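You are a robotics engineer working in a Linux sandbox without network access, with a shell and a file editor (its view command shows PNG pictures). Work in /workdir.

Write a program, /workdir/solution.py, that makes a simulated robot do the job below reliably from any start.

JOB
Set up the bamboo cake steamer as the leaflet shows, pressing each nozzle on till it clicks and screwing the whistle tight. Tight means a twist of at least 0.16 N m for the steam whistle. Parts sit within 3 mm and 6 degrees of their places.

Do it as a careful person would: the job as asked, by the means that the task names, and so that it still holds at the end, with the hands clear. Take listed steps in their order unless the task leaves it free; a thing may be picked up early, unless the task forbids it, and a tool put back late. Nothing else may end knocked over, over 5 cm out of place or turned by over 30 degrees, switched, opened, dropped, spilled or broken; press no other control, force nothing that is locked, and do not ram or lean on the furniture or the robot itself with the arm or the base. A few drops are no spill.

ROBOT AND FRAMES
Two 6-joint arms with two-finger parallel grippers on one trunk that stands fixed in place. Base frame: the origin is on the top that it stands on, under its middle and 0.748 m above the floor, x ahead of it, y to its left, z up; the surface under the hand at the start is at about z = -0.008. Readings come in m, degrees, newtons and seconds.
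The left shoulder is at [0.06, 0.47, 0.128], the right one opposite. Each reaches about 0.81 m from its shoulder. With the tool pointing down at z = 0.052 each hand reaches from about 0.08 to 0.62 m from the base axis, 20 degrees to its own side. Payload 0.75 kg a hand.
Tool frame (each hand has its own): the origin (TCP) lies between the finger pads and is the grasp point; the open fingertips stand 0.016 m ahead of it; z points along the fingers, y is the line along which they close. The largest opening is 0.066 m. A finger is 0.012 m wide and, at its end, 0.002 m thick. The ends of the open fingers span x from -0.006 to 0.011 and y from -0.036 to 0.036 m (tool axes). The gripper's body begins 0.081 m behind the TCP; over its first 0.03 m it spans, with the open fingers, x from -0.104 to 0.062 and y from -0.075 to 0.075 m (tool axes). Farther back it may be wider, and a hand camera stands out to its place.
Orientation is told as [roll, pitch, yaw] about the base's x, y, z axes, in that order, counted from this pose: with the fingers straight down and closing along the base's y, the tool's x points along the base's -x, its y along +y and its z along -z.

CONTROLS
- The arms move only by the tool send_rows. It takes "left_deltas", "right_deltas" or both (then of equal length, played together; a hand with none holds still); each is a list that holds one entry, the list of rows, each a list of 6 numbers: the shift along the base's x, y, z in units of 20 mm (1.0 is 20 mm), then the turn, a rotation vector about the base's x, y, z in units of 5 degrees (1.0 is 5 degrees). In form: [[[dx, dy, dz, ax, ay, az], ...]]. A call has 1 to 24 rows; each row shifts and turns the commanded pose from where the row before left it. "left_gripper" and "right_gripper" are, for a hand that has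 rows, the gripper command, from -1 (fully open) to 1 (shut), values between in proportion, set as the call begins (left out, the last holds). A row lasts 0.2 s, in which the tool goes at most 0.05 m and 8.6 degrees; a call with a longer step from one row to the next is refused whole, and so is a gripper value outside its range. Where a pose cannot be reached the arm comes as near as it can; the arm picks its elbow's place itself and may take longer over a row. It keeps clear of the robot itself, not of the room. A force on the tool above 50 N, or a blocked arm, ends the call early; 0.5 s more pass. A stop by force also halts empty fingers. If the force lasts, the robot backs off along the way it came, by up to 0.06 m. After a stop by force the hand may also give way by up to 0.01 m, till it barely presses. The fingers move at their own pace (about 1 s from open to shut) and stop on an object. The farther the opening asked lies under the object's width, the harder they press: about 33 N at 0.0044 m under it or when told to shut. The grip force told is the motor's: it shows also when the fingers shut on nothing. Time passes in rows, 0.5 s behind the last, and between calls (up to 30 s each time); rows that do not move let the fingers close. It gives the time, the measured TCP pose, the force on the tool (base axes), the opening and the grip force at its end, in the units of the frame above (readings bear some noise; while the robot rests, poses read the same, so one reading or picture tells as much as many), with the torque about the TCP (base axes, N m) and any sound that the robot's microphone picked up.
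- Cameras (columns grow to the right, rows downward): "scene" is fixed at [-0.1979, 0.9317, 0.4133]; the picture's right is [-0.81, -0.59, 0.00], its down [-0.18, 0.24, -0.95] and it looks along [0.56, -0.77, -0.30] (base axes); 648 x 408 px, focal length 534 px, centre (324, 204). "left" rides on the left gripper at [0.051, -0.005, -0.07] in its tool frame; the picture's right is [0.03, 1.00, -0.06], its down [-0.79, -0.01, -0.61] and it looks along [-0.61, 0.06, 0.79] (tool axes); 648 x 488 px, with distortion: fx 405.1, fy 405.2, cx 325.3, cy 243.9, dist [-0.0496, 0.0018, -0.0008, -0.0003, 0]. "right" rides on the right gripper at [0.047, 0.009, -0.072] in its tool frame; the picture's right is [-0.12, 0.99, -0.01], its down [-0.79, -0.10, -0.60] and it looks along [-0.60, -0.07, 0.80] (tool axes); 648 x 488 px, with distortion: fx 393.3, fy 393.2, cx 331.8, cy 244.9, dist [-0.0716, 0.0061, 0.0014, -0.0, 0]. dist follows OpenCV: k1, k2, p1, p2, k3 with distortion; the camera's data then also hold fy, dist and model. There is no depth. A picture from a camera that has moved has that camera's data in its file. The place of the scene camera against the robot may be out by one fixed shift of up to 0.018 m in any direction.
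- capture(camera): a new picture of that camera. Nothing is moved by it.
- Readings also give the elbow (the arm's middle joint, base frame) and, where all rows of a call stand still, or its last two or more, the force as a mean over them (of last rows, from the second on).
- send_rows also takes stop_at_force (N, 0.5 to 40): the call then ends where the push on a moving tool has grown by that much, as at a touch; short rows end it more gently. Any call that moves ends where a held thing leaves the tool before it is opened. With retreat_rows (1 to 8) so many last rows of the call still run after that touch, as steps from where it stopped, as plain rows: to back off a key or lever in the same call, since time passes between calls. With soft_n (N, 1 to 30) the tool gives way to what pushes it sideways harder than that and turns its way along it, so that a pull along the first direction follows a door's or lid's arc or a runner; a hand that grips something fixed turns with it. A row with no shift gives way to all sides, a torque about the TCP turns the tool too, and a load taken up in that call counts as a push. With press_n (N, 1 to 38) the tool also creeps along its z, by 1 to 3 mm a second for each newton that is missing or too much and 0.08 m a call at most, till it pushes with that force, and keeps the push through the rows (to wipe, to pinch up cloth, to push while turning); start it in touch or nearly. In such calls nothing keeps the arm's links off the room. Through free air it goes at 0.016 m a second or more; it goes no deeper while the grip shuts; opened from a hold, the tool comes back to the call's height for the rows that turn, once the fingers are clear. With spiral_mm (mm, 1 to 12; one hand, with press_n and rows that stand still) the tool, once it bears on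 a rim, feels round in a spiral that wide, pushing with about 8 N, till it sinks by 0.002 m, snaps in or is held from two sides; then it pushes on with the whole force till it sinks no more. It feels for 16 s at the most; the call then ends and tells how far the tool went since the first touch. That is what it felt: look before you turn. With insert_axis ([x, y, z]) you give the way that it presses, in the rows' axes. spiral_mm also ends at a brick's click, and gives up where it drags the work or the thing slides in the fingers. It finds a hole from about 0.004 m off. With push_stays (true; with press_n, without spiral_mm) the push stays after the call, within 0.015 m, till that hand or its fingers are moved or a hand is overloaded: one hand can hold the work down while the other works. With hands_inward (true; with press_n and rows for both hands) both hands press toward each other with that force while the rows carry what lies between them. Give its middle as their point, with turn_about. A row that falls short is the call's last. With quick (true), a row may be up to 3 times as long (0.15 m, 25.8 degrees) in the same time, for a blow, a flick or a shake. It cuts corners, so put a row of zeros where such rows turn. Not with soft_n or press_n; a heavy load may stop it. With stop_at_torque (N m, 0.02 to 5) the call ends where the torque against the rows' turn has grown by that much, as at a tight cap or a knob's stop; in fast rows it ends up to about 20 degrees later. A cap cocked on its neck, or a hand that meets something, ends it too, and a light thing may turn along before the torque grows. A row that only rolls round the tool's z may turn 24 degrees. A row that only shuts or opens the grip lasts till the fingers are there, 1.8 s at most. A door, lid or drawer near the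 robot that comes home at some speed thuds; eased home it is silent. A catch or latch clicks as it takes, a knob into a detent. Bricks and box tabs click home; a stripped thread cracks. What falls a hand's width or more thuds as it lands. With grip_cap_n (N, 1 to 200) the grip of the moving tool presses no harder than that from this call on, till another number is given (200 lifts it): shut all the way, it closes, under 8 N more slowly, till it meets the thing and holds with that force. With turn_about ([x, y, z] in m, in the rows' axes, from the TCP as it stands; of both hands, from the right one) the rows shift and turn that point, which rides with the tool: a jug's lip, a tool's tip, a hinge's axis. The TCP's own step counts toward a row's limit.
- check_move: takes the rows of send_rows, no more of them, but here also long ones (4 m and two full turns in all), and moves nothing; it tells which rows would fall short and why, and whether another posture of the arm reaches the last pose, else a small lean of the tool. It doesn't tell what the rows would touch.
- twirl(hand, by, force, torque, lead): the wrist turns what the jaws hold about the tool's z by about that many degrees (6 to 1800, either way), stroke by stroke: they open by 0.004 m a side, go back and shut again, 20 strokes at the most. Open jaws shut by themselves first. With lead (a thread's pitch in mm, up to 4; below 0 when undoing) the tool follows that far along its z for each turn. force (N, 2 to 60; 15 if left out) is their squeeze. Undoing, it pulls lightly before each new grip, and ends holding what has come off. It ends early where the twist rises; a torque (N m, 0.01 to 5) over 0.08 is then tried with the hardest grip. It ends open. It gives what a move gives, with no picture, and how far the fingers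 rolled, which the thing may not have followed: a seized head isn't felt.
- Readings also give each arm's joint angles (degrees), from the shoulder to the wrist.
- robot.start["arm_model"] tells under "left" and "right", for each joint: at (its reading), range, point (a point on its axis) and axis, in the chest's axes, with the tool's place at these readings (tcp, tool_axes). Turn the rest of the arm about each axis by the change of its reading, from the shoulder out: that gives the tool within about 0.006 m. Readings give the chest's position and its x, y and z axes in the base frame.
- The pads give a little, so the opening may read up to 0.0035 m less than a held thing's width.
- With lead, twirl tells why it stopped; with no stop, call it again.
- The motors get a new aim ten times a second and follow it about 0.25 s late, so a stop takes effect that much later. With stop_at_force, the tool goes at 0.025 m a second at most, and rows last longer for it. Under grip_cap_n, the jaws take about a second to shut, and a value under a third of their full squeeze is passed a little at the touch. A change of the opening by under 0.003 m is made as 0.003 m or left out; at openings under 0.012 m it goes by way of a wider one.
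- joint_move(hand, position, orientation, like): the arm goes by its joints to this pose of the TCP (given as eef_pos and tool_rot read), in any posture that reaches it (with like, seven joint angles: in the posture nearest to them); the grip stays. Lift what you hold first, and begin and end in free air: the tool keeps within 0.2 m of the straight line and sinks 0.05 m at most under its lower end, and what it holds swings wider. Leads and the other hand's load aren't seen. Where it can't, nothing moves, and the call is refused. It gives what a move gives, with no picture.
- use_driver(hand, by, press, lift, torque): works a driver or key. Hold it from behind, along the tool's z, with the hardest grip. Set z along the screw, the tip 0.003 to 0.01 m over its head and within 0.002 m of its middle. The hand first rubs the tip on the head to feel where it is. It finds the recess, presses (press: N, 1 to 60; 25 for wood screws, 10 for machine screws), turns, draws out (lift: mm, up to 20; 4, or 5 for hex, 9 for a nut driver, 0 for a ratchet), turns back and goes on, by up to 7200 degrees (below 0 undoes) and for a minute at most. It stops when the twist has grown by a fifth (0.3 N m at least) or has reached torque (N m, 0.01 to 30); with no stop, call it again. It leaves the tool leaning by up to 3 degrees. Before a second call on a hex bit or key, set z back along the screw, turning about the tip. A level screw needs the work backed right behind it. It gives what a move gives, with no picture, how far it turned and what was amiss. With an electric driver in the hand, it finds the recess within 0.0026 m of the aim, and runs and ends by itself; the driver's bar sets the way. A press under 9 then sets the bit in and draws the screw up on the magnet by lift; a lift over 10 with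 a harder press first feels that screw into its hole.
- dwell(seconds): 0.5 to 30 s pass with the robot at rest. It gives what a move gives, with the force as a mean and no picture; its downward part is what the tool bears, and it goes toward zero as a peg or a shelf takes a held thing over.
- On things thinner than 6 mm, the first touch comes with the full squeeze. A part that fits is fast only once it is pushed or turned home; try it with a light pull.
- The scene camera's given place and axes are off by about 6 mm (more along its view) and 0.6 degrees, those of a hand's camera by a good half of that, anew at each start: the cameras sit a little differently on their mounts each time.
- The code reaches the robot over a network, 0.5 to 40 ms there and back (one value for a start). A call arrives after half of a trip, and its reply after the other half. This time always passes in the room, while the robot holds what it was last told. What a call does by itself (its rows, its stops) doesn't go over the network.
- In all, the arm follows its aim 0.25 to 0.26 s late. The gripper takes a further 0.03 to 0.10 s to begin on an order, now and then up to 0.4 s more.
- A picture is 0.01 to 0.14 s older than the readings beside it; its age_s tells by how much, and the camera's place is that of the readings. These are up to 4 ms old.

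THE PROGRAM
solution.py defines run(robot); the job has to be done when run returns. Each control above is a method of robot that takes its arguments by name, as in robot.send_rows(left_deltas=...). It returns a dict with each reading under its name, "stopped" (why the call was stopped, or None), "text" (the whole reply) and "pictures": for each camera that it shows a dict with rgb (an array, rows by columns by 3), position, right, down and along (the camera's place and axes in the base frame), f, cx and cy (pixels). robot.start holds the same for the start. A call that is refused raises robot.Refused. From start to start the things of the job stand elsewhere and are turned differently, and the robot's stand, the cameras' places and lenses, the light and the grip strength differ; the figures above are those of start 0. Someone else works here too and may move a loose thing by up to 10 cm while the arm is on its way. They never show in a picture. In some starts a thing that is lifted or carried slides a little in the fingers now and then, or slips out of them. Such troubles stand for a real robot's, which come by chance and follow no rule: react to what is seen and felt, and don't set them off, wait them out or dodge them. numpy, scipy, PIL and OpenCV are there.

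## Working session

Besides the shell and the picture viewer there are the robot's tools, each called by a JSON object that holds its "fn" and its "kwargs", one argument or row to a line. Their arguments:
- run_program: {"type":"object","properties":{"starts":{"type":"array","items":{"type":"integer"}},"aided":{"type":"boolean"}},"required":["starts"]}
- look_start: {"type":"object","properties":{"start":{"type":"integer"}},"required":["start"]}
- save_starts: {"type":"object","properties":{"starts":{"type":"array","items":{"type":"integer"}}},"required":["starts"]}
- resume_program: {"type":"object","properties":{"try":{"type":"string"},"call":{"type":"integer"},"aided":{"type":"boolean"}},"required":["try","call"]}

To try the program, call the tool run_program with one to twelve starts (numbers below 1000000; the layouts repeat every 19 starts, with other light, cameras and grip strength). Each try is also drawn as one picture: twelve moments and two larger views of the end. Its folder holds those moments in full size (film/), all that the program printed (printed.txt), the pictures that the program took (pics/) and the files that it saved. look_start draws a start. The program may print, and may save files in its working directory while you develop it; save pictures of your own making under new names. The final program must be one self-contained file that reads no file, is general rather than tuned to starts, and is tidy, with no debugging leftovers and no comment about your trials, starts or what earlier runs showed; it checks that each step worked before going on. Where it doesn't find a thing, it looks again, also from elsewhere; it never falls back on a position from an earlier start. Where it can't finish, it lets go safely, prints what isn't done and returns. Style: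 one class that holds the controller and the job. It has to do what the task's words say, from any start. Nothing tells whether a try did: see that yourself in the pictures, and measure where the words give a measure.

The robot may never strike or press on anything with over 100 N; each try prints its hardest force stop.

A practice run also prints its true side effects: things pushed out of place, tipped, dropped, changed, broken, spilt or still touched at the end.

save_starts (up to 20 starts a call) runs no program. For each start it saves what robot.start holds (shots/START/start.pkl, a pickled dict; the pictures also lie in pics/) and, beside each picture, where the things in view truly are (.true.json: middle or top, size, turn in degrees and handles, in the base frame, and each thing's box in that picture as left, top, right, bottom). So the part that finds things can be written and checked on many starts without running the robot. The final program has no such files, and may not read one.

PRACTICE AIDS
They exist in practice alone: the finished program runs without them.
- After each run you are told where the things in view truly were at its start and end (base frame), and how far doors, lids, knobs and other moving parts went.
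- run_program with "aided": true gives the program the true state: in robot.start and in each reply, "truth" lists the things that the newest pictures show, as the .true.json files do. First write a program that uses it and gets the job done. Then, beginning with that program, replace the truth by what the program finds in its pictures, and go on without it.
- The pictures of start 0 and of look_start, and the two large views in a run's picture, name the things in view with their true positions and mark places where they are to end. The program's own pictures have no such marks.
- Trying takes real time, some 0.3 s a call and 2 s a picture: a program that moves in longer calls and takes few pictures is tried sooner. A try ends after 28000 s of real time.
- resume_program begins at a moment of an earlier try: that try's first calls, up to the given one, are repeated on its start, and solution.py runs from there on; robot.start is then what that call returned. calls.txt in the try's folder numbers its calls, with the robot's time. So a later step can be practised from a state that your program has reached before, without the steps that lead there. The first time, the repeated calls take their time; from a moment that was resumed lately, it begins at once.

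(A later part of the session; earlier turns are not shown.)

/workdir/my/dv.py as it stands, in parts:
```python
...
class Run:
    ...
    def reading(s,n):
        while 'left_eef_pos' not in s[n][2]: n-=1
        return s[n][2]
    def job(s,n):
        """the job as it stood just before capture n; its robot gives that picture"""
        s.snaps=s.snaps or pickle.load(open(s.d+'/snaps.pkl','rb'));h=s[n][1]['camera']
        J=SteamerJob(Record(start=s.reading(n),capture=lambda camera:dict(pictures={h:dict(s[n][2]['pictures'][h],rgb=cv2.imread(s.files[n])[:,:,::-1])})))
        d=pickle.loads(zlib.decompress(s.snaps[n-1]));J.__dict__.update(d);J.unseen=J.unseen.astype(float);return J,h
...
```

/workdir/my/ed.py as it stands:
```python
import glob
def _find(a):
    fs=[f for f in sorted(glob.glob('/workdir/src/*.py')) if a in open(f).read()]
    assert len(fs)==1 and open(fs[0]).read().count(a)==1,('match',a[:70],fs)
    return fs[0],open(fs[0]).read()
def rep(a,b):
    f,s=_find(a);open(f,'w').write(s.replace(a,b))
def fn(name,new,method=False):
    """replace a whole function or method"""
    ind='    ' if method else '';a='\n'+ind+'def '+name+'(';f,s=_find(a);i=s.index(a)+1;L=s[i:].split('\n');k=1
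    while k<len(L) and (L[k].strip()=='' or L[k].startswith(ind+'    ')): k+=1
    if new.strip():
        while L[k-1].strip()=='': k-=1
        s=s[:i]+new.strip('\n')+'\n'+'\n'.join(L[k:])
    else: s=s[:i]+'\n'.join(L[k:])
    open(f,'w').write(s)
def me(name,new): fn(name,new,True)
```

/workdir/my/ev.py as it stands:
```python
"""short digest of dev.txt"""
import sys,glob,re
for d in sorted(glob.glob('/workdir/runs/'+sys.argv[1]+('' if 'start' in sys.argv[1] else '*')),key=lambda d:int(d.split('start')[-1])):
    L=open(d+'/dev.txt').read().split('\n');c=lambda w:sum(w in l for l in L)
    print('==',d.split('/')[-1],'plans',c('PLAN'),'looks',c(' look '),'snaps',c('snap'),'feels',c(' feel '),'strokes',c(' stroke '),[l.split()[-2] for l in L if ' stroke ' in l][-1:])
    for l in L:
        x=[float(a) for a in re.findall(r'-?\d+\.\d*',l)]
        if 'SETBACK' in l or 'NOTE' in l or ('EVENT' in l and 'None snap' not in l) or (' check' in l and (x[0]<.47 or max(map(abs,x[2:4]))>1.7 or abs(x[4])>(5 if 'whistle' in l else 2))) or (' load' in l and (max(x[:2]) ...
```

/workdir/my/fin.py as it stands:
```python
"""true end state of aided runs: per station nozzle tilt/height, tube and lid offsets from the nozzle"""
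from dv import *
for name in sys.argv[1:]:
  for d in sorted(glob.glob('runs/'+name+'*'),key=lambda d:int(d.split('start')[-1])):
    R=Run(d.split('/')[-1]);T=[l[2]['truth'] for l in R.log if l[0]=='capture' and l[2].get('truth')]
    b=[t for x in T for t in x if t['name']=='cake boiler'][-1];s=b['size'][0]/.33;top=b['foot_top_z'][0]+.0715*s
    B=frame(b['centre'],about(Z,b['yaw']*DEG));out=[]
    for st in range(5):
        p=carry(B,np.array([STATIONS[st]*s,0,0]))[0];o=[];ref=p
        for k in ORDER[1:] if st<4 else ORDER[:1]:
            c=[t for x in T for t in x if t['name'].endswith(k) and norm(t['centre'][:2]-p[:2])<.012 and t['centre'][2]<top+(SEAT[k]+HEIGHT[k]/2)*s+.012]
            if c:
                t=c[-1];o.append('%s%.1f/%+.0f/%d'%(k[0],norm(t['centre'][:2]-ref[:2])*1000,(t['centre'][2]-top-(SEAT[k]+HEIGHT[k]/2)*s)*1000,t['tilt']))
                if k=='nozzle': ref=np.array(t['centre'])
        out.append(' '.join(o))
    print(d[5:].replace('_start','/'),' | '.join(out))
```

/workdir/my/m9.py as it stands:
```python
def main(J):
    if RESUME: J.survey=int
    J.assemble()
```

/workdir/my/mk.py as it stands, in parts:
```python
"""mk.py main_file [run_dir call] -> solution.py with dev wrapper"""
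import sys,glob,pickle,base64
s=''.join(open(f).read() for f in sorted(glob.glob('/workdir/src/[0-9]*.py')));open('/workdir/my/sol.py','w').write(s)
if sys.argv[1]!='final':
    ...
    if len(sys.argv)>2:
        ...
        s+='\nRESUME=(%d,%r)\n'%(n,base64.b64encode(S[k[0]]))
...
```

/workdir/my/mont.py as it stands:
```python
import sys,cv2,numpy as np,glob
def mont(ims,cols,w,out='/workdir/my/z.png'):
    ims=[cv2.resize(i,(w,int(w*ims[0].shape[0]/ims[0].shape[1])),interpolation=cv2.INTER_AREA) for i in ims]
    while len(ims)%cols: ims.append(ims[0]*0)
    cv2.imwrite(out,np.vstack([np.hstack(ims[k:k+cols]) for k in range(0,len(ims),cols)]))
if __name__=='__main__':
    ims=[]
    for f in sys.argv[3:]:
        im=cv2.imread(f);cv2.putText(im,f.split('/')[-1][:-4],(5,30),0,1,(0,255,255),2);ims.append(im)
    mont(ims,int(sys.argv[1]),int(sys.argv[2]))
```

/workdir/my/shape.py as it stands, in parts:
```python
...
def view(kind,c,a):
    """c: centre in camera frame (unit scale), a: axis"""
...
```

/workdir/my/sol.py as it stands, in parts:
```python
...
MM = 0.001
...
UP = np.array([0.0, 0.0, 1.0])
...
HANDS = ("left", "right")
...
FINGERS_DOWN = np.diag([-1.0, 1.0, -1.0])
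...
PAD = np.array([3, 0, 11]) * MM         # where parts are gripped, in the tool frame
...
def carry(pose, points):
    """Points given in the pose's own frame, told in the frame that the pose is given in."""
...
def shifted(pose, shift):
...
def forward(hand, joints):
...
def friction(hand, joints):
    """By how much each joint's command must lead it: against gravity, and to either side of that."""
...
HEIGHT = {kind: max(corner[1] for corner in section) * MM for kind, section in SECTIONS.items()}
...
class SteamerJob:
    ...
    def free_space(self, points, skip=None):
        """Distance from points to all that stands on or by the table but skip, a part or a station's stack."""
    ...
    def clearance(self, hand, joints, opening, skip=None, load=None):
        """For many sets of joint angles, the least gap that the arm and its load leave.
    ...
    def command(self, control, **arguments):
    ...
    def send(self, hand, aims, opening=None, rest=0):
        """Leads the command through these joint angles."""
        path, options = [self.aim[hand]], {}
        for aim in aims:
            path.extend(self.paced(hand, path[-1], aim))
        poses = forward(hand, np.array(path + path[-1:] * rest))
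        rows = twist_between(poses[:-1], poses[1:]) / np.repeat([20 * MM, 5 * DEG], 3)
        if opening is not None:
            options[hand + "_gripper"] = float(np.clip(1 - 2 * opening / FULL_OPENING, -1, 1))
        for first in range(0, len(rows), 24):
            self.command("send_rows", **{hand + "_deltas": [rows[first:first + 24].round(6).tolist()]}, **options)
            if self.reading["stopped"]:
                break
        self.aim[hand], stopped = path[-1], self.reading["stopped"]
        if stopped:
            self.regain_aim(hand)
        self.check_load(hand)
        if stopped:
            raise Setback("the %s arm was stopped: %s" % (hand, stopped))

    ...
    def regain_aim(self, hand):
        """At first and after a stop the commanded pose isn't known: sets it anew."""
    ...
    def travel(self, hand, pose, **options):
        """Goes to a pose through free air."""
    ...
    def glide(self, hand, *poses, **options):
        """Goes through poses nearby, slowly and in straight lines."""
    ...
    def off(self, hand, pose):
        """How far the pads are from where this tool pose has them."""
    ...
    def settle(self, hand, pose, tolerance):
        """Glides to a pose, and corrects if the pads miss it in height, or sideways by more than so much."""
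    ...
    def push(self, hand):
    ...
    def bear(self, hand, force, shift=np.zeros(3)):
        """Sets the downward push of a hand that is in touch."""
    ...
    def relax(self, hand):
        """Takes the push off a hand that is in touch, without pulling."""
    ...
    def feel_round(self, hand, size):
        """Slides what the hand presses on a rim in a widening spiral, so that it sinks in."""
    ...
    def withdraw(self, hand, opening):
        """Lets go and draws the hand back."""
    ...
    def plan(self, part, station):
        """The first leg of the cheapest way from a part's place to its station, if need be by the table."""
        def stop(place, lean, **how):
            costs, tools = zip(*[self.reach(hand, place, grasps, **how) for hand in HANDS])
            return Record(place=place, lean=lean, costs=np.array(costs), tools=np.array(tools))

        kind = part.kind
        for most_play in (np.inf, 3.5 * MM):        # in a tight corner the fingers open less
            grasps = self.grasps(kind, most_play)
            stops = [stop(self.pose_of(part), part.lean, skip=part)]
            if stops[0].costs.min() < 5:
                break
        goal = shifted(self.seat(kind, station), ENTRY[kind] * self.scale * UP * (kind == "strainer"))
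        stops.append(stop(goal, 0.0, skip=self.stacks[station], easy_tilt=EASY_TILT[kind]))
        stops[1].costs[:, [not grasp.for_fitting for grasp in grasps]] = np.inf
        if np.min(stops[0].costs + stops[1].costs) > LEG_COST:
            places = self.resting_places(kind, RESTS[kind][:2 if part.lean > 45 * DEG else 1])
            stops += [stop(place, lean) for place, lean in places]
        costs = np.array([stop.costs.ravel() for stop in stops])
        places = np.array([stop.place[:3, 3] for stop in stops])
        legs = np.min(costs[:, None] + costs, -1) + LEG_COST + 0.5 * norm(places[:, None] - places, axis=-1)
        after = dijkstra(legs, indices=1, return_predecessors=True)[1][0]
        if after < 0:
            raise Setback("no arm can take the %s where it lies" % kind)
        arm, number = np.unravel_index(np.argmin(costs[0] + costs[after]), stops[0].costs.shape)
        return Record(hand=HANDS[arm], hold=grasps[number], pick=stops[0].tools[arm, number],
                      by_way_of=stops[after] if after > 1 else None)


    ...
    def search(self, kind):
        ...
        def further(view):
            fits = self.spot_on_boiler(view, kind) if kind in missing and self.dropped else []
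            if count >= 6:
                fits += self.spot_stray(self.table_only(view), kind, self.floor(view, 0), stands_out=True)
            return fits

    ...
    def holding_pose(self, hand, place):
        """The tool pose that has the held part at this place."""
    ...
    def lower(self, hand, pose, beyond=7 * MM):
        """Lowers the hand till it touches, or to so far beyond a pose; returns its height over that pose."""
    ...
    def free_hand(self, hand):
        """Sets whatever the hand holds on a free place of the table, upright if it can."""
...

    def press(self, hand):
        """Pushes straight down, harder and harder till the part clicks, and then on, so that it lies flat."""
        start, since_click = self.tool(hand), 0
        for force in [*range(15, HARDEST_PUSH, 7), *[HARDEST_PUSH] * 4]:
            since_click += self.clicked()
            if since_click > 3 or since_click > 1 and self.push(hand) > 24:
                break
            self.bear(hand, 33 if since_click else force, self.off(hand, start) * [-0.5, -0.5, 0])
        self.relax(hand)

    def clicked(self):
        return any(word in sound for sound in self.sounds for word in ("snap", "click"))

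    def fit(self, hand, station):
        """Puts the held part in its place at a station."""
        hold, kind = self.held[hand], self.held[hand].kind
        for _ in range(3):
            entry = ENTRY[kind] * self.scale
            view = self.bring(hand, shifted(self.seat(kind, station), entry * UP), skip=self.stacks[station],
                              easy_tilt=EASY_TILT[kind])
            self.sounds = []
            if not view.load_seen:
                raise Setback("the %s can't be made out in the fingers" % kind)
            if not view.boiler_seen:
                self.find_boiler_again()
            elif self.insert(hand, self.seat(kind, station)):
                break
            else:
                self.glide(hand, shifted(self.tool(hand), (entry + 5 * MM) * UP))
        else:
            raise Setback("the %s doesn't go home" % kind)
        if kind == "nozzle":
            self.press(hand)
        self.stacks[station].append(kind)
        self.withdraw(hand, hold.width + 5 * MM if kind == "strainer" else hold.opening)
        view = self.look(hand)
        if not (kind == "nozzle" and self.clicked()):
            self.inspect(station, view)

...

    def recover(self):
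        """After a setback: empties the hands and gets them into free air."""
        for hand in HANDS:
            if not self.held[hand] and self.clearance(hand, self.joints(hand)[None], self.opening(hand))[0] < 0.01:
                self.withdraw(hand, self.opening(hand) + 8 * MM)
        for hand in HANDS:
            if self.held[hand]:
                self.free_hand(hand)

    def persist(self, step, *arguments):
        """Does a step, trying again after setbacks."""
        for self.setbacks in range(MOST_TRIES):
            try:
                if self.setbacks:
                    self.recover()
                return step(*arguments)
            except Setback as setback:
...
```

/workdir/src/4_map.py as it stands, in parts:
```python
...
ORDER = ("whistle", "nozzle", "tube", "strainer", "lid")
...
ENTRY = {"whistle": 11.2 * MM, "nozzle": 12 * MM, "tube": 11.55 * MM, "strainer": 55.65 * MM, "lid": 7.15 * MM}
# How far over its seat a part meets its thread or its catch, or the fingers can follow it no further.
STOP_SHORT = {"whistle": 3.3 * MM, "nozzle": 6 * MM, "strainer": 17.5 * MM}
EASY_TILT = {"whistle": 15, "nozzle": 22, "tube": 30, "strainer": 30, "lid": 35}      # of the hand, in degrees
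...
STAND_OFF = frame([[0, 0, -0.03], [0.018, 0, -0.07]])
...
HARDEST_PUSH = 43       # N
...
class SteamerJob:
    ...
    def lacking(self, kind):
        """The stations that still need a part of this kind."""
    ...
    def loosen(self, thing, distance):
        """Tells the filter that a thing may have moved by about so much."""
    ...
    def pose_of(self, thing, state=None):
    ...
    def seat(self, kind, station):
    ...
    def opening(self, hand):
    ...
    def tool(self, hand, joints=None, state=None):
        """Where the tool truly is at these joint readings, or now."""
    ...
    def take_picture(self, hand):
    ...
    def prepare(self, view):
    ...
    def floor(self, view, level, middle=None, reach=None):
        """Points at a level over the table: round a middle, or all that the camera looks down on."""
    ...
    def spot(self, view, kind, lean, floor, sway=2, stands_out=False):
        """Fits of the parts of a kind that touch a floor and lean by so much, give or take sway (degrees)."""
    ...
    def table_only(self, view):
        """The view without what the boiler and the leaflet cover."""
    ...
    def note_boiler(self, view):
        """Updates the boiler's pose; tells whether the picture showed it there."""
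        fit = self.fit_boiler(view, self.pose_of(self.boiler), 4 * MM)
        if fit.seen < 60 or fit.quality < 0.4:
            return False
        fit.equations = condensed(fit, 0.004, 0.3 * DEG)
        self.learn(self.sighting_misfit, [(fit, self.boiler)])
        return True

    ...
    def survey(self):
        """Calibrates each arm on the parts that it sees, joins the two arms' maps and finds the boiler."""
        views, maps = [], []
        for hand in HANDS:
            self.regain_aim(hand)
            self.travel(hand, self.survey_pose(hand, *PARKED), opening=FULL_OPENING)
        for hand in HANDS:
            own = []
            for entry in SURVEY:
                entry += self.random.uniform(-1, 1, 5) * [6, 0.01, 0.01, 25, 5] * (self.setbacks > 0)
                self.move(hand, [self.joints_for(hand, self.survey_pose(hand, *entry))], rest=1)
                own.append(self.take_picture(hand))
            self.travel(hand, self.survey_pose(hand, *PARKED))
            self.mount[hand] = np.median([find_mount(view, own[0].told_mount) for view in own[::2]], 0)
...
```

```bash
cd /workdir && cp -r src my/src_d && cat > my/e7.py <<'E'
from ed import *
me('regain_aim','''
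    def regain_aims(self):
        """At first and after a stop the commanded poses aren't known: sets them anew."""
        for hand in HANDS:
            joints = self.joints(hand)
            self.aim[hand] = joints + friction(hand, joints)[0]
            pose = forward(hand, self.aim[hand])
            angles = Rotation.from_matrix(pose[:3, :3] @ FINGERS_DOWN).as_euler("xyz", degrees=True)
            try:
                self.command("joint_move", hand=hand, position=pose[:3, 3].tolist(), orientation=angles.tolist(),
                             like=list(self.reading[hand + "_joint angles"]))
            except Setback:
                self.aim[hand] = joints
''')
rep('''        if stopped:
            self.regain_aim(hand)
''','''        if stopped:
            self.regain_aims()
''')
rep('''        for hand in HANDS:
            self.regain_aim(hand)
            self.travel(''','''        self.regain_aims()
        for hand in HANDS:
            self.travel(''')
me('press','''
    def press(self, hand):
        """Pushes down harder and harder till the part clicks, and then on, to lay it flat; tells whether it did."""
        start, since_click = self.tool(hand), 0
        for force in [*range(15, HARDEST_PUSH, 7), *[HARDEST_PUSH] * 5]:
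            since_click += self.clicked()
            if since_click > 3 or since_click > 1 and self.push(hand) > 24:
                break
            try:
                self.bear(hand, min(33 if since_click else force, self.push(hand) + 14),
                          self.off(hand, start) * [-0.5, -0.5, 0])
            except Setback:
                if not self.clicked():
                    raise
                return True
        self.relax(hand)
        return self.clicked()
''')
rep('''            elif self.insert(hand, self.seat(kind, station)):
''','''            elif self.insert(hand, station) and (kind != "nozzle" or self.press(hand)):
''')
rep('''        if kind == "nozzle":
            self.press(hand)
''','')
rep('''        if not (kind == "nozzle" and self.clicked()):
''','''        if kind != "nozzle":
''')
me('insert','''
    def insert(self, hand, station):
        """Lowers the held part toward its seat; tells whether it found its way in."""
        kind = self.held[hand].kind
        pose, end = self.holding_pose(hand, self.seat(kind, station)), STOP_SHORT.get(kind, 0) * self.scale
        if kind == "strainer":      # the fingers can't open inside the tube
            rim = self.seat("tube", station)[2, 3] + HEIGHT["tube"] / 2 * self.scale
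            end = rim + 2 * MM - carry(pose, PAD)[0, 2]
        depth, pose = ENTRY[kind] * self.scale - end, shifted(pose, end * UP)
        self.glide(hand, shifted(pose, (depth + 9 * MM) * UP))
        self.settle(hand, shifted(pose, (depth + 3 * MM) * UP), MM)
        self.loosen(self.boiler, 0.7 * MM)
        for size in (0, 1, 1.4, 1.8):
            if size:
                self.feel_round(hand, size)
            if norm(self.off(hand, pose)[:2]) > 3 * MM:
                break
            if self.lower(hand, pose, 0 if kind == "strainer" else 7 * MM) < min(depth / 2, 8 * MM):
                return True
        return self.clicked()
''')
rep('''# How far over its seat a part meets its thread or its catch, or the fingers can follow it no further.
STOP_SHORT = {"whistle": 3.3 * MM, "nozzle": 6 * MM, "strainer": 17.5 * MM}''','''# How far over its seat a part meets its thread or its catch.
STOP_SHORT = {"whistle": 3.3 * MM, "nozzle": 6 * MM}''')
rep('''if kind in missing and self.dropped else []''','''if kind in missing and self.dropped and view.boiler_seen else []''')
rep('''        if fit.seen < 60 or fit.quality < 0.4:''','''        if fit.seen < 60 or fit.quality < (0.4 if self.lacking("nozzle") else 0.28):    # the later parts have play''')
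rep('''ENTRY[kind] * self.scale * UP * (kind == "strainer"))''','''ENTRY[kind] * self.scale * UP)''')
me('recover','''
    def recover(self):
        """After a setback: gets the hands into free air and empties them."""
        def gap(hand):
            return self.clearance(hand, self.joints(hand)[None], self.opening(hand), load=self.held[hand])[0]

        for hand in HANDS:
            if not self.held[hand] and gap(hand) < 0.01:
                self.withdraw(hand, self.opening(hand) + 8 * MM)
            for _ in range(6):
                if self.held[hand] and gap(hand) < 0.01:
                    self.glide(hand, shifted(self.tool(hand), 0.015 * UP))
        for hand in HANDS:
            if self.held[hand]:
                self.free_hand(hand)
''')
E
cd my && python e7.py && cd .. && python my/mk.py my/m9.py && grep -h EVENT runs/02*/dev.txt | sed 's/.*\] *EVENT//; s/row [0-9]*//' | awk '{print $NF}' | sort | uniq -c
```

```text
     10 None
      1 pop
     41 snap
```

{"fn": "run_program", "kwargs": {
  "starts": [9,10,11,12,13,14],
  "aided": true
}}

```text
start 9: the program ran to its end; ended at 843 s after 577 calls; force stops 0; side effects: none; picture: runs/023_start9/film.png
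truly, at the start (base frame, m): cake boiler middle [0.315, 0.056, 0.036], turned -76.0 degrees; bamboo tube middle [0.354, 0.35, 0.025], turned 82.0 degrees; tube strainer middle [0.13, 0.144, 0.012], turned 31.0 degrees; tube lid middle [0.214, 0.435, 0.004], turned -137.0 degrees; bamboo tube middle [0.424, -0.22, 0.025], turned -116.0 degrees; tube strainer middle [0.095, 0.18, 0.012], turned -139.0 degrees; tube lid middle [0.333, -0.3, 0.004], turned -171.0 degrees; bamboo tube middle [0.489, 0.349, 0.025], turned 45.0 degrees; tube strainer middle [0.262, -0.146, 0.012], turned 91.0 degrees; tube lid middle [0.173, 0.585, 0.004], turned -26.0 degrees; bamboo tube middle [0.226, -0.336, 0.025], turned 74.0 degrees; tube strainer middle [0.42, 0.045, 0.012], turned 128.0 degrees; tube lid middle [0.431, -0.147, 0.004], turned -104.0 degrees; steam nozzle middle [0.344, -0.408, 0.002], turned 56.0 degrees; steam nozzle middle [0.424, 0.469, 0.002], turned -61.0 degrees; steam nozzle middle [0.177, -0.242, 0.002], turned 0.0 degrees
truly, at the end (base frame, m): cake boiler middle [0.316, 0.055, 0.036], turned -76.0 degrees; bamboo tube middle [0.286, 0.176, 0.111], turned 49.0 degrees; tube lid middle [0.302, 0.111, 0.153], turned 162.0 degrees; bamboo tube middle [0.318, 0.048, 0.111], turned -87.0 degrees; tube lid middle [0.335, -0.017, 0.153], turned -140.0 degrees; bamboo tube middle [0.302, 0.111, 0.111], turned -81.0 degrees; tube lid middle [0.287, 0.175, 0.153], turned -178.0 degrees; bamboo tube middle [0.334, -0.018, 0.111], turned 94.0 degrees; tube lid middle [0.319, 0.048, 0.153], turned -101.0 degrees; steam nozzle middle [0.334, -0.018, 0.077], turned 105.0 degrees; steam nozzle middle [0.286, 0.176, 0.077], turned -113.0 degrees; steam nozzle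 middle [0.318, 0.047, 0.077], turned 0.0 degrees; steam nozzle middle [0.302, 0.111, 0.077], turned -49.0 degrees; steam whistle middle [0.348, -0.078, 0.101], turned 50.0 degrees
the whistle is tightened to 0.49 N m
the steamer is set up
calls 577 cpu 84

start 10: the program ran to its end; ended at 1105 s after 688 calls; force stops 0; side effects: none; picture: runs/023_start10/film.png
truly, at the start (base frame, m): cake boiler middle [0.37, 0.128, 0.045], turned -87.0 degrees; bamboo tube middle [0.434, 0.413, 0.033], turned -164.0 degrees; tube strainer middle [0.386, -0.096, 0.02], turned -79.0 degrees; tube lid middle [0.255, 0.535, 0.012], turned 145.0 degrees; bamboo tube middle [0.145, -0.157, 0.033], turned 60.0 degrees; tube strainer middle [0.244, -0.155, 0.02], turned -165.0 degrees; tube lid middle [0.364, 0.365, 0.012], turned -9.0 degrees; bamboo tube middle [0.358, 0.595, 0.033], turned -29.0 degrees; tube strainer middle [0.573, -0.131, 0.02], turned 120.0 degrees; tube lid middle [0.433, -0.228, 0.012], turned -68.0 degrees; bamboo tube middle [0.182, 0.31, 0.033], turned 21.0 degrees; tube strainer middle [0.461, 0.209, 0.02], turned -21.0 degrees; tube lid middle [0.531, -0.321, 0.012], turned 27.0 degrees; steam nozzle middle [0.234, 0.146, 0.01], turned -83.0 degrees; steam nozzle middle [0.446, -0.086, 0.01], turned -92.0 degrees; steam nozzle middle [0.348, -0.354, 0.01], turned 71.0 degrees
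truly, at the end (base frame, m): cake boiler middle [0.371, 0.129, 0.045], turned -87.0 degrees; bamboo tube middle [0.367, 0.188, 0.122], turned -171.0 degrees; tube lid middle [0.365, 0.257, 0.164], turned 87.0 degrees; bamboo tube middle [0.375, 0.052, 0.122], turned 92.0 degrees; tube lid middle [0.368, 0.188, 0.164], turned -112.0 degrees; bamboo tube middle [0.365, 0.256, 0.122], turned -90.0 degrees; tube lid middle [0.371, 0.12, 0.164], turned -1.0 degrees; bamboo tube middle [0.371, 0.12, 0.122], turned 26.0 degrees; tube lid middle [0.375, 0.052, 0.164], turned 75.0 degrees; steam nozzle middle [0.368, 0.188, 0.086], turned -71.0 degrees; steam nozzle middle [0.371, 0.12, 0.086], turned 39.0 degrees; steam nozzle middle [0.375, 0.052, 0.086], turned 144.0 degrees; steam nozzle middle [0.365, 0.256, 0.086], turned 117.0 degrees; steam whistle middle [0.378, -0.012, 0.111], turned 52.0 degrees
the whistle is tightened to 0.49 N m
trying again: the strainer isn't where it was
trying again: the strainer isn't where it was
trying again: the strainer isn't where it was
trying again: the strainer isn't where it was
trying again: the strainer isn't where it was
trying again: the strainer isn't where it was
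trying again: the strainer isn't where it was
trying again: the strainer isn't where it was
the steamer is set up
calls 688 cpu 149

start 11: the program ran to its end; ended at 874 s after 589 calls; force stops 0; side effects: none; picture: runs/023_start11/film.png
truly, at the start (base frame, m): cake boiler middle [0.331, 0.066, 0.035], turned -112.0 degrees; bamboo tube middle [0.111, 0.157, 0.025], turned -3.0 degrees; tube strainer middle [0.19, -0.148, 0.013], turned -155.0 degrees; tube lid middle [0.26, 0.173, 0.006], turned 137.0 degrees; bamboo tube middle [0.427, -0.004, 0.025], turned 2.0 degrees; tube strainer middle [0.437, -0.277, 0.013], turned 145.0 degrees; tube lid middle [0.329, 0.521, 0.006], turned 104.0 degrees; bamboo tube middle [0.574, 0.328, 0.025], turned 64.0 degrees; tube strainer middle [0.26, -0.144, 0.013], turned -104.0 degrees; bamboo tube middle [0.485, 0.43, 0.025], turned -154.0 degrees; tube strainer middle [0.365, 0.319, 0.013], turned 62.0 degrees; tube lid middle [0.358, -0.124, 0.006], turned -97.0 degrees; steam nozzle middle [0.167, 0.054, 0.003], turned -168.0 degrees; steam nozzle middle [0.469, 0.328, 0.003], turned 132.0 degrees; steam nozzle middle [0.204, -0.264, 0.003], turned -147.0 degrees; steam nozzle middle [0.277, 0.362, 0.003], turned 2.0 degrees
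truly, at the end (base frame, m): cake boiler middle [0.331, 0.066, 0.035], turned -112.0 degrees; bamboo tube middle [0.328, 0.059, 0.106], turned 19.0 degrees; tube lid middle [0.352, 0.116, 0.145], turned -81.0 degrees; bamboo tube middle [0.305, 0.001, 0.106], turned 10.0 degrees; tube lid middle [0.375, 0.175, 0.145], turned 51.0 degrees; bamboo tube middle [0.352, 0.117, 0.106], turned 25.0 degrees; tube lid middle [0.305, 0.001, 0.145], turned 132.0 degrees; bamboo tube middle [0.375, 0.174, 0.106], turned 168.0 degrees; tube lid middle [0.328, 0.06, 0.145], turned -114.0 degrees; steam nozzle middle [0.328, 0.058, 0.074], turned -152.0 degrees; steam nozzle middle [0.351, 0.117, 0.074], turned 106.0 degrees; steam nozzle middle [0.305, 0.0, 0.074], turned -140.0 degrees; steam nozzle middle [0.374, 0.175, 0.074], turned -15.0 degrees; steam whistle middle [0.283, -0.054, 0.097], turned -49.0 degrees
the whistle is tightened to 0.69 N m
the steamer is set up
calls 589 cpu 89

start 12: the program ran to its end; ended at 837 s after 560 calls; force stops 0; side effects: none; picture: runs/023_start12/film.png
truly, at the start (base frame, m): cake boiler middle [0.342, -0.024, 0.043], turned -100.0 degrees; bamboo tube middle [0.365, -0.329, 0.031], turned 153.0 degrees; tube strainer middle [0.186, -0.359, 0.018], turned 160.0 degrees; tube lid middle [0.549, -0.34, 0.01], turned -57.0 degrees; bamboo tube middle [0.194, 0.012, 0.031], turned 105.0 degrees; tube strainer middle [0.19, 0.286, 0.018], turned -122.0 degrees; tube lid middle [0.038, -0.312, 0.01], turned -10.0 degrees; bamboo tube middle [0.287, -0.25, 0.031], turned -103.0 degrees; tube strainer middle [0.461, 0.064, 0.018], turned -44.0 degrees; tube lid middle [0.419, 0.507, 0.01], turned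 -101.0 degrees; bamboo tube middle [0.471, 0.22, 0.031], turned 2.0 degrees; tube strainer middle [0.145, 0.083, 0.018], turned -93.0 degrees; tube lid middle [0.409, -0.229, 0.01], turned 86.0 degrees; steam nozzle middle [0.352, 0.367, 0.007], turned 98.0 degrees; steam nozzle middle [0.134, -0.104, 0.007], turned -114.0 degrees; steam nozzle middle [0.578, 0.311, 0.007], turned 91.0 degrees
truly, at the end (base frame, m): cake boiler middle [0.342, -0.024, 0.043], turned -100.0 degrees; bamboo tube middle [0.327, -0.103, 0.123], turned -180.0 degrees; tube lid middle [0.326, -0.104, 0.166], turned 64.0 degrees; bamboo tube middle [0.352, 0.035, 0.123], turned 122.0 degrees; tube lid middle [0.339, -0.034, 0.166], turned 155.0 degrees; bamboo tube middle [0.339, -0.034, 0.123], turned -91.0 degrees; tube lid middle [0.365, 0.104, 0.166], turned -158.0 degrees; bamboo tube middle [0.365, 0.105, 0.123], turned -18.0 degrees; tube lid middle [0.352, 0.035, 0.166], turned 55.0 degrees; steam nozzle middle [0.364, 0.105, 0.086], turned 68.0 degrees; steam nozzle middle [0.34, -0.033, 0.086], turned -140.0 degrees; steam nozzle middle [0.352, 0.036, 0.086], turned 49.0 degrees; steam nozzle middle [0.328, -0.103, 0.086], turned 173.0 degrees; steam whistle middle [0.317, -0.167, 0.112], turned -130.0 degrees
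the whistle is tightened to 0.35 N m
the steamer is set up
calls 560 cpu 88

start 13: the program ran to its end; ended at 943 s after 632 calls; force stops 0; side effects: none; picture: runs/023_start13/film.png
truly, at the start (base frame, m): cake boiler middle [0.389, -0.004, 0.047], turned -89.0 degrees; bamboo tube middle [0.381, 0.224, 0.035], turned -136.0 degrees; tube strainer middle [0.554, -0.419, 0.022], turned 23.0 degrees; tube lid middle [0.485, 0.174, 0.015], turned 94.0 degrees; bamboo tube middle [0.537, -0.322, 0.035], turned -123.0 degrees; tube strainer middle [0.207, 0.047, 0.022], turned 119.0 degrees; bamboo tube middle [0.21, 0.389, 0.035], turned 56.0 degrees; tube strainer middle [0.299, -0.161, 0.022], turned 155.0 degrees; tube lid middle [0.437, -0.271, 0.015], turned -159.0 degrees; bamboo tube middle [0.373, -0.524, 0.035], turned -75.0 degrees; tube strainer middle [0.371, 0.385, 0.022], turned 147.0 degrees; tube lid middle [0.303, 0.253, 0.015], turned -176.0 degrees; steam nozzle middle [0.502, -0.247, 0.012], turned 4.0 degrees; steam nozzle middle [0.641, 0.354, 0.012], turned -68.0 degrees; steam nozzle middle [0.508, -0.116, 0.012], turned 64.0 degrees; steam nozzle middle [0.354, -0.272, 0.012], turned -73.0 degrees
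truly, at the end (base frame, m): cake boiler middle [0.39, -0.004, 0.047], turned -89.0 degrees; bamboo tube middle [0.388, 0.056, 0.124], turned -153.0 degrees; tube lid middle [0.39, -0.013, 0.167], turned 141.0 degrees; bamboo tube middle [0.391, -0.013, 0.124], turned -91.0 degrees; tube lid middle [0.388, 0.124, 0.167], turned 87.0 degrees; bamboo tube middle [0.387, 0.124, 0.124], turned 51.0 degrees; tube lid middle [0.392, -0.081, 0.167], turned -138.0 degrees; bamboo tube middle [0.391, -0.081, 0.124], turned -16.0 degrees; tube lid middle [0.388, 0.056, 0.167], turned 170.0 degrees; steam nozzle middle [0.39, -0.013, 0.089], turned 59.0 degrees; steam nozzle middle [0.388, 0.123, 0.089], turned 3.0 degrees; steam nozzle middle [0.389, 0.055, 0.089], turned 5.0 degrees; steam nozzle middle [0.391, -0.082, 0.089], turned -59.0 degrees; steam whistle middle [0.392, -0.145, 0.114], turned -117.0 degrees
the whistle is tightened to 0.43 N m
the steamer is set up
calls 632 cpu 93

start 14: the program ran to its end; ended at 966 s after 618 calls; force stops 0; side effects: none; picture: runs/023_start14/film.png
truly, at the start (base frame, m): cake boiler middle [0.184, 0.156, 0.034], turned 11.0 degrees; bamboo tube middle [0.313, -0.382, 0.024], turned 112.0 degrees; tube strainer middle [0.247, -0.093, 0.011], turned 55.0 degrees; tube lid middle [0.266, 0.575, 0.004], turned -127.0 degrees; bamboo tube middle [0.429, 0.479, 0.024], turned -175.0 degrees; tube strainer middle [-0.009, -0.327, 0.011], turned 161.0 degrees; tube lid middle [0.201, -0.412, 0.004], turned -164.0 degrees; bamboo tube middle [0.378, 0.376, 0.024], turned 63.0 degrees; tube strainer middle [0.371, -0.305, 0.011], turned -107.0 degrees; tube lid middle [0.125, -0.217, 0.004],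 turned 7.0 degrees; bamboo tube middle [0.324, 0.453, 0.024], turned 2.0 degrees; tube strainer middle [0.119, 0.287, 0.011], turned 157.0 degrees; tube lid middle [0.126, -0.082, 0.004], turned -116.0 degrees; steam nozzle middle [0.155, 0.339, 0.002], turned -79.0 degrees; steam nozzle middle [-0.087, -0.055, 0.002], turned 54.0 degrees; steam nozzle middle [0.24, -0.042, 0.002], turned 176.0 degrees
truly, at the end (base frame, m): cake boiler middle [0.184, 0.156, 0.034], turned 11.0 degrees; bamboo tube middle [0.066, 0.134, 0.107], turned -163.0 degrees; tube lid middle [0.257, 0.169, 0.147], turned 146.0 degrees; bamboo tube middle [0.256, 0.169, 0.107], turned 125.0 degrees; tube lid middle [0.066, 0.134, 0.147], turned 129.0 degrees; bamboo tube middle [0.13, 0.146, 0.107], turned 23.0 degrees; tube lid middle [0.13, 0.146, 0.147], turned 171.0 degrees; bamboo tube middle [0.193, 0.157, 0.107], turned -52.0 degrees; tube lid middle [0.193, 0.157, 0.147], turned -102.0 degrees; steam nozzle middle [0.256, 0.17, 0.074], turned -28.0 degrees; steam nozzle middle [0.066, 0.133, 0.074], turned 176.0 degrees; steam nozzle middle [0.129, 0.145, 0.074], turned 171.0 degrees; steam nozzle middle [0.192, 0.158, 0.074], turned 72.0 degrees; steam whistle middle [0.314, 0.181, 0.097], turned -149.0 degrees
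trying again: the whistle slipped out of the fingers
the whistle is tightened to 0.38 N m
trying again: the nozzle slipped out of the fingers
trying again: the nozzle slipped out of the fingers
the steamer is set up
calls 618 cpu 98
```

```bash
cd /workdir && python my/ev.py 023 | cut -c1-120; python my/fin.py 023; grep -B3 -A1 "SETBACK" runs/023_start10/dev.txt | cut -c1-90 | head -60
```

```text
== 023_start9 plans 19 looks 63 snaps 4 feels 0 strokes 6 ['240']
[573] check lid ok m0.73 q0.67 [ 0.2 1.8 0.7 -0.1 -0.5 -0. ]
== 023_start10 plans 31 looks 93 snaps 4 feels 2 strokes 5 ['240']
[218] load m0.79 0.79 [ 0.4 0. -0.1 -0. 6.3 -0. ] w 29.5/30.8 tilt 20
[519] SETBACK the strainer isn't where it was
[523] SETBACK the strainer isn't where it was
[527] SETBACK the strainer isn't where it was
[531] SETBACK the strainer isn't where it was
[535] SETBACK the strainer isn't where it was
[539] SETBACK the strainer isn't where it was
[543] SETBACK the strainer isn't where it was
[547] SETBACK the strainer isn't where it was
== 023_start11 plans 20 looks 66 snaps 4 feels 1 strokes 6 ['240']
== 023_start12 plans 20 looks 66 snaps 4 feels 0 strokes 4 ['240']
== 023_start13 plans 20 looks 67 snaps 4 feels 5 strokes 5 ['240']
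== 023_start14 plans 23 looks 72 snaps 4 feels 0 strokes 5 ['240']
[85] EVENT stopped in row 6 (left hand): the held thing left the tool; the commanded pose is now the measured one None
[88] SETBACK the whistle slipped out of the fingers
[295] EVENT stopped in row 7 (left hand): the held thing left the tool; the commanded pose is now the measured one None
[298] SETBACK the nozzle slipped out of the fingers
[307] EVENT stopped in row 7 (left hand): the held thing left the tool; the commanded pose is now the measured one None
[310] SETBACK the nozzle slipped out of the fingers
023/9 n0.3/+1/0 t0.0/+0/0 s1.4/+1/0 l1.4/+0/0 | n0.1/+1/0 t0.0/+0/0 s1.0/+1/0 l0.0/+0/0 | n0.7/+1/0 t1.0/+0/0 s0.0/+1/0 l1.4/+0/0 | n0.4/+1/0 t0.0/+0/0 s1.4/+1/0 l1.4/+0/0 | w1.2/-0/0
023/10 n0.9/-0/0 t0.0/-0/0 s1.0/-0/0 l1.0/-1/0 | n0.3/-0/0 t1.0/-0/0 s0.0/-0/0 l0.0/-1/0 | n0.5/-0/0 t0.0/-0/0 s1.0/-0/0 l0.0/-1/0 | n0.4/-0/0 t0.0/-0/0 s1.0/-0/0 l0.0/-1/0 | w0.5/-1/0
023/11 n1.0/+1/0 t1.4/+0/0 s0.0/+1/0 l1.0/-0/0 | n0.7/+1/0 t1.0/+0/0 s0.0/+1/0 l1.4/-0/0 | n0.3/+1/0 t1.0/+0/0 s0.0/+1/0 l2.0/-0/0 | n0.6/+1/0 t1.0/+0/0 s0.0/+1/0 l1.0/-0/0 | 
023/12 n0.9/+0/0 t1.0/+0/0 s1.0/+0/0 l1.4/-1/0 | n0.6/+0/0 t1.0/+0/0 s0.0/+0/0 l1.0/-1/0 | n0.5/+0/0 t1.4/+0/0 s2.2/+0/0 l1.4/-1/0 | n0.5/+0/0 t1.0/+0/0 s1.4/+0/0 l2.2/-1/0 | w0.4/-0/0
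023/13 n0.8/+1/0 t1.4/-0/0 s2.0/-0/0 l1.0/+0/0 | n0.3/+1/0 t1.4/-0/0 s2.0/-0/0 l1.4/+0/0 | n0.2/+1/0 t1.0/-0/0 s1.0/-0/0 l0.0/+0/0 | n0.6/+1/0 t1.0/-0/0 s1.0/-0/0 l1.4/+0/0 | w0.5/-0/0
023/14 n0.1/+1/0 t1.0/+0/0 s1.0/+0/0 l1.0/+0/0 | n0.4/+1/0 t1.4/+0/0 s1.0/+0/0 l1.4/+0/0 | t0.8/+0/0 s0.8/+0/0 l0.8/+0/0 | n0.4/+1/0 t1.0/+0/0 s1.0/+0/0 l1.4/+0/0 | 
[517]  check strainer ok m0.73 q0.66 [ 0.4 -0.6  1.7 -0.9 -1.3 -0. ]
[517] PLAN strainer [465 205   0] 0 st 0 l tilt 5
[519]   look l [ 0.1  0.  -0. ]  [0, 0, 0, 0, 0]
[519] SETBACK the strainer isn't where it was
[521]   look l [ 0.1 -0.2 -0.1] str [0, 0, 0, 0, 0]
[521] PLAN strainer [466 204   0] 0 st 0 l tilt 5
[523]   look l [ 0.  0. -0.]  [0, 0, 0, 0, 0]
[523] SETBACK the strainer isn't where it was
[525]   look l [-0.  -0.1  0. ] lid str [0, 0, 0, 0, 0]
[525] PLAN strainer [466 205   0] 0 st 0 l tilt 5
[527]   look l [-0. -0.  0.]  [0, 0, 0, 0, 0]
[527] SETBACK the strainer isn't where it was
[529]   look l [-0.1  0.   0. ] lid str [0, 0, 0, 0, 0]
[529] PLAN strainer [465 205   0] 0 st 0 l tilt 5
[531]   look l [ 0.  0. -0.]  [0, 0, 0, 0, 0]
[531] SETBACK the strainer isn't where it was
[533]   look l [0.1 0.1 0. ] lid str [0, 0, 0, 0, 0]
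[533] PLAN strainer [465 205   0] 0 st 0 l tilt 5
[535]   look l [-0. -0.  0.]  [0, 0, 0, 0, 0]
[535] SETBACK the strainer isn't where it was
[537]   look l [0. 0. 0.] lid str [0, 0, 0, 0, 0]
[537] PLAN strainer [466 205   0] 0 st 0 l tilt 5
[539]   look l [-0. -0.  0.]  [0, 0, 0, 0, 0]
[539] SETBACK the strainer isn't where it was
[541]   look l [-0.  0. -0.] str [0, 0, 0, 0, 0]
[541] PLAN strainer [466 205   0] 0 st 0 l tilt 5
[543]   look l [-0.  0.  0.]  [0, 0, 0, 0, 0]
[543] SETBACK the strainer isn't where it was
[545]   look l [0.1 0.  0. ] lid str [0, 0, 0, 0, 0]
[545] PLAN strainer [465 205   0] 0 st 0 l tilt 5
[547]   look l [ 0.  0. -0.]  [0, 0, 0, 0, 0]
[547] SETBACK the strainer isn't where it was
[549]   look l [-0.  0. -0.] lid str [0, 0, 0, 0, 0]
```

```bash
cd /workdir && python my/dv.py o 023_start10 2 648 519 551; grep -A4 "^\[549\]" runs/023_start10/dev.txt | cut -c1-90; python my/dv.py t 023_start14 76 88 | cut -c1-120;  python my/dv.py t 023_start14 288 322 | cut -c1-120; awk -F'[][]' '$2>=284 && $2<=330' runs/023_start14/dev.txt | cut -c1-100
```

```text
[549]   look l [-0.  0. -0.] lid str [0, 0, 0, 0, 0]
[549] PLAN strainer [466 204   0] 0 st 0 l tilt 5
[551]   look l [-0. -0. -0.] str [0, 0, 0, 0, 0]
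[559]  load m0.60 0.58 [ 0.8  0.1  0.3 -0.   0.4  0. ] w 9.7/10.8 tilt 5
[559]   look l [-0. -0. -0.]  [0, 0, 0, -1, 0]
[565]  lower 0.3 F [-0.3, -0.2, 1.7]
76 withdraw/set_grip l [160.8   3.4  -0.6] y-0 F [-1  0  0] T -0.02 w29.9 0  
77 put_down/withdraw l [145.2   4.8  65.8] y-0 F [ 0  0 -3] T -0.02 w29.9 0  
78 capture
79 pick/travel l [192.5   7.7  63.7] y-4 F [-4  6 -1] T 0.04 w50.0 0  
80 capture
81 supply/pick l [181.3   7.7  21.8] y-4 F [ 1 -1  2] T -0.03 w29.9 0  
82 supply/pick l [165.5   7.5   4.9] y-5 F [ 3 -4 -1] T -0.12 w29.9 0  
83 pick/settle l [161.3   9.2   0.4] y-5 F [ 2 -3  0] T -0.04 w29.9 0  
84 pick/set_grip l [160.8   9.2  -0.2] y-4 F [ 2 -3  0] T -0.05 w17.0 32  
85 supply/pick l [159.8   9.4  33. ] y-4 F [ 0 -1  0] T 0.0 w0.0 25  {'stopped': 'stopped in row 6 (left hand): the held
86 pick/regain_aims l [160.3   9.8  32.6] y-4 F [0 2 0] T -0.03 w0.0 25  
87 pick/regain_aims r [ 291.7 -522.4  251.1] y-10 F [1 0 0] T 0.0 w66.0 0  
88 pick/check_load r [ 291.8 -522.4  251.1] y-10 F [2 0 1] T -0.05 w66.0 0  
288 capture
289 pick/travel l [322.3 310.2  79.4] y-59 F [ 2 -2  0] T 0.0 w50.3 0  
290 capture
291 supply/pick l [333.  296.2  40.5] y-60 F [-1  1  2] T -0.03 w39.1 0  
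292 supply/pick l [331.7 296.   16.2] y-60 F [1 1 2] T -0.02 w39.1 0  
293 pick/settle l [333.3 294.1  10.2] y-60 F [0 0 1] T 0.04 w39.1 0  
294 pick/set_grip l [333.4 293.9   9.9] y-60 F [0 0 2] T -0.02 w27.9 33  
295 supply/pick l [331.8 294.4  44.1] y-60 F [ 0 -1  0] T 0.0 w0.0 24  {'stopped': 'stopped in row 7 (left hand): the he
296 pick/regain_aims l [331.8 294.4  44.1] y-60 F [0 0 0] T -0.03 w0.0 24  
297 pick/regain_aims r [ 302.  -512.   249.5] y-10 F [1 0 0] T 0.03 w38.8 0  
298 pick/check_load r [ 302.1 -512.   249.5] y-10 F [ 1 -1  0] T -0.01 w38.8 0  
299 look_at/travel l [331.  270.5 149.4] y-90 F [-3  2 -2] T -0.02 w66.0 0  
300 capture
301 pick/travel l [322.2 297.9  79.7] y35 F [ 2 -3 -1] T -0.01 w50.0 0  
302 capture
303 supply/pick l [336.3 308.   40.2] y35 F [ 0 -1  2] T 0.05 w39.1 0  
304 supply/pick l [336.4 308.4  17.7] y35 F [0 0 2] T -0.03 w39.1 0  
305 pick/settle l [336.7 309.4   9.7] y35 F [1 0 2] T -0.01 w39.1 0  
306 pick/set_grip l [336.7 309.4   9.4] y35 F [1 0 2] T -0.02 w28.2 33  
307 supply/pick l [336.  309.4  48.1] y35 F [ 0  0 -4] T 0.01 w0.0 26  {'stopped': 'stopped in row 7 (left hand): the he
308 pick/regain_aims l [335.8 309.4  48.4] y35 F [ 0 -1  0] T 0.0 w0.0 25  
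309 pick/regain_aims r [ 302.2 -512.2  249.4] y-10 F [1 0 0] T -0.01 w38.8 0  
310 pick/check_load r [ 302.2 -512.2  249.4] y-10 F [0 0 1] T -0.01 w38.8 0  
311 look_at/travel l [318.3 294.1 162.6] y90 F [ 1 -1 -2] T 0.04 w66.0 0  
312 capture
313 pick/travel l [334.4 307.6  81.2] y-60 F [-2  2  0] T 0.01 w50.0 0  
314 capture
315 supply/pick l [341.8 295.9  40.2] y-60 F [1 0 1] T 0.01 w39.1 0  
316 supply/pick l [340.2 296.   18. ] y-60 F [0 0 1] T 0.01 w39.1 0  
317 pick/settle l [339.3 296.6  10.2] y-60 F [ 1 -1  2] T 0.04 w39.1 0  
318 pick/set_grip l [339.3 296.8   9.5] y-60 F [ 0 -2  4] T -0.02 w27.9 33  
319 supply/pick l [338.6 298.1  46.4] y-60 F [ 0 -1 -4] T -0.02 w27.9 33  
320 bring/travel l [195.2 154.6 132.6] y-60 F [ 2 -1  0] T -0.03 w27.9 32  
321 fit/bring l [195.4 153.5 113.9] y-60 F [ 0 -1  1] T 0.0 w27.9 32  
322 capture
[288]   look l [0.1 0.  0. ] noz [0, 0, 0, 0, 0]
[288]  check nozzle ok m0.80 q0.81 [-0.4  0.1  1.1 -0.2 -0.1 -0. ]
[288] PLAN nozzle [332 294   0] 0 st 2 l tilt 0
[290]   look l [-0.  0. -0.] noz [0, 0, 0, 0, 0]
[295]  EVENT stopped in row 7 (left hand): the held thing left the tool; the commanded pose is now t
[298] SETBACK the nozzle slipped out of the fingers
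[300]   look l [ 0.1 -0.2  0.1] noz [0, 0, 0, 0, 0]
[300] PLAN nozzle [336 308   0] 0 st 2 l tilt 0
[302]   look l - tub noz [0, 0, 0, 0, 0]
[307]  EVENT stopped in row 7 (left hand): the held thing left the tool; the commanded pose is now t
[310] SETBACK the nozzle slipped out of the fingers
[312]   look l - tub tub lid str noz [0, 0, 0, 0, 0]
[312] PLAN nozzle [339 297   0] 0 st 2 l tilt 5
[314]   look l - noz [0, 0, 0, 0, 0]
[322]  load m0.73 0.73 [-0.1  0.3 -0.1 -0.  -0.1  0. ] w 27.9/29.0 tilt 5
[322]   look l [ 0.  0. -0.]  [0, -1, 0, 0, 0]
[327]  lower 2.1 F [-0.8, 2.1, 4.5]
```

View /workdir/my/z.png

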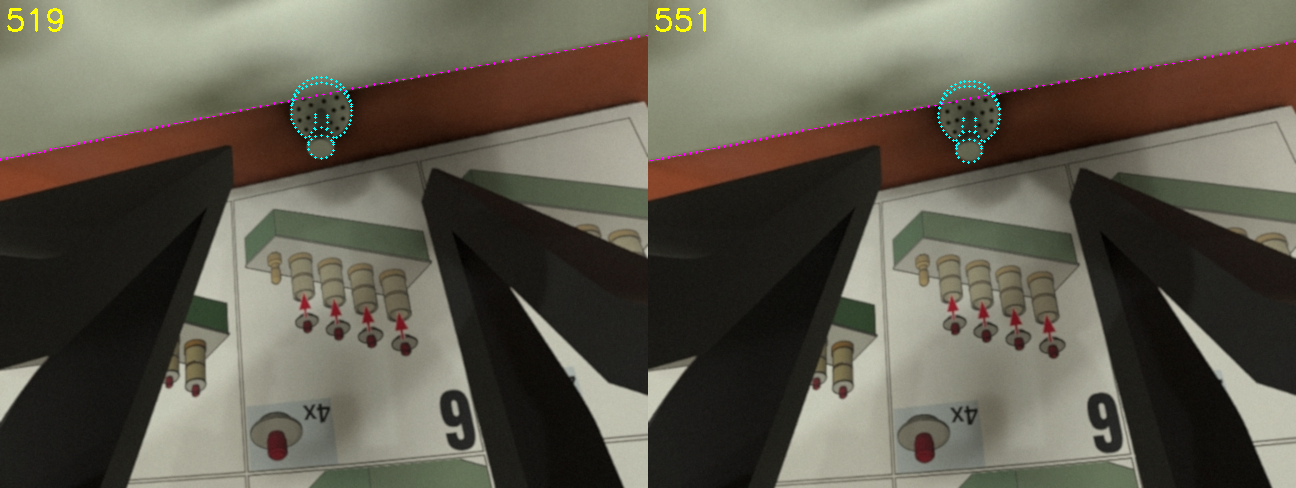

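```bash
cd /workdir && cat > my/t7.py <<'E'
from dv import *
rng=np.random.default_rng(0);P={k:[] for k in ORDER};N={k:[] for k in ORDER}
for d in sorted(glob.glob('runs/023*'))+['runs/022_start2','runs/022_start6']:
    R=Run(d[5:])
    for n in sorted(R.files):
        st=R[n][3]['stack']
        if 'look_for' not in st: continue
        J,h=R.job(n);v=J.take_picture(h);J.prepare(v);aim=carry(J.tool(h)@inv(STAND_OFF[1]),PAD)[0]
        p=min(J.loose,key=lambda p:norm(J.pose_of(p)[:2,3]-aim[:2]));c=J.pose_of(p)[:3,3]
        fs=J.spot(v,p.kind,p.lean,J.floor(v,0,c,.015));f=max(fs,key=lambda f:f.merit,default=Record(merit=0,quality=0));P[p.kind].append(f.merit)
        if f.merit<.58: print(d[5:],n,p.kind,'%.2f q%.2f'%(f.merit,f.quality),'hidden: %.2f'%max([f.merit for f in J.spot(J.table_only(v),p.kind,p.lean,J.floor(v,0,c,.015))],default=0))
        for _ in range(2):
            a=rng.uniform(0,7);e=c+.06*np.array([np.cos(a),np.sin(a),0])
            if J.free_space(e[None])[0]>.025: N[p.kind].append(max([f.merit for f in J.spot(v,p.kind,p.lean,J.floor(v,0,e,.015))],default=0))
for k in ORDER: print(k,np.sort(P[k])[:6]*100,np.median(P[k]).round(2),'|',len(N[k]),np.sort(N[k])[-6:]*100)
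E
python my/t7.py
```

```text
023_start10 519 strainer 0.46 q0.42 hidden: 0.65
023_start10 523 strainer 0.47 q0.47 hidden: 0.66
023_start10 527 strainer 0.44 q0.38 hidden: 0.65
023_start10 531 strainer 0.45 q0.45 hidden: 0.64
023_start10 535 strainer 0.45 q0.44 hidden: 0.65
023_start10 539 strainer 0.37 q0.36 hidden: 0.63
023_start10 543 strainer 0.45 q0.46 hidden: 0.66
023_start10 547 strainer 0.44 q0.42 hidden: 0.63
023_start10 551 strainer 0.45 q0.43 hidden: 0.65
023_start11 79 whistle 0.58 q0.71 hidden: 0.58
023_start9 78 whistle 0.55 q0.62 hidden: 0.55
022_start2 79 whistle 0.54 q0.70 hidden: 0.54
022_start2 304 tube 0.00 q0.00 hidden: 0.00
022_start6 60 whistle 0.00 q0.00 hidden: 0.00
022_start6 82 whistle 0.56 q0.56 hidden: 0.56
whistle [ 0.  54.5 55.4 56.2 57.7 58.5] 0.63 | 73 [ 9.1 10.5 10.5 12.8 18.5 41.6]
nozzle [67.7 69.3 69.3 69.5 69.8 71.5] 0.76 | 57 [0 0 0 0 0 0]
tube [ 0.  72.9 75.9 76.5 77.1 77.1] 0.83 | 58 [ 0.   0.   0.   8.1  9.2 12.4]
strainer [37.4 43.5 44.2 44.9 45.1 45.1] 0.68 | 67 [0 0 0 0 0 0]
lid [72.2 72.8 73.  73.5 73.7 73.7] 0.78 | 67 [0 0 0 0 0 0]
```

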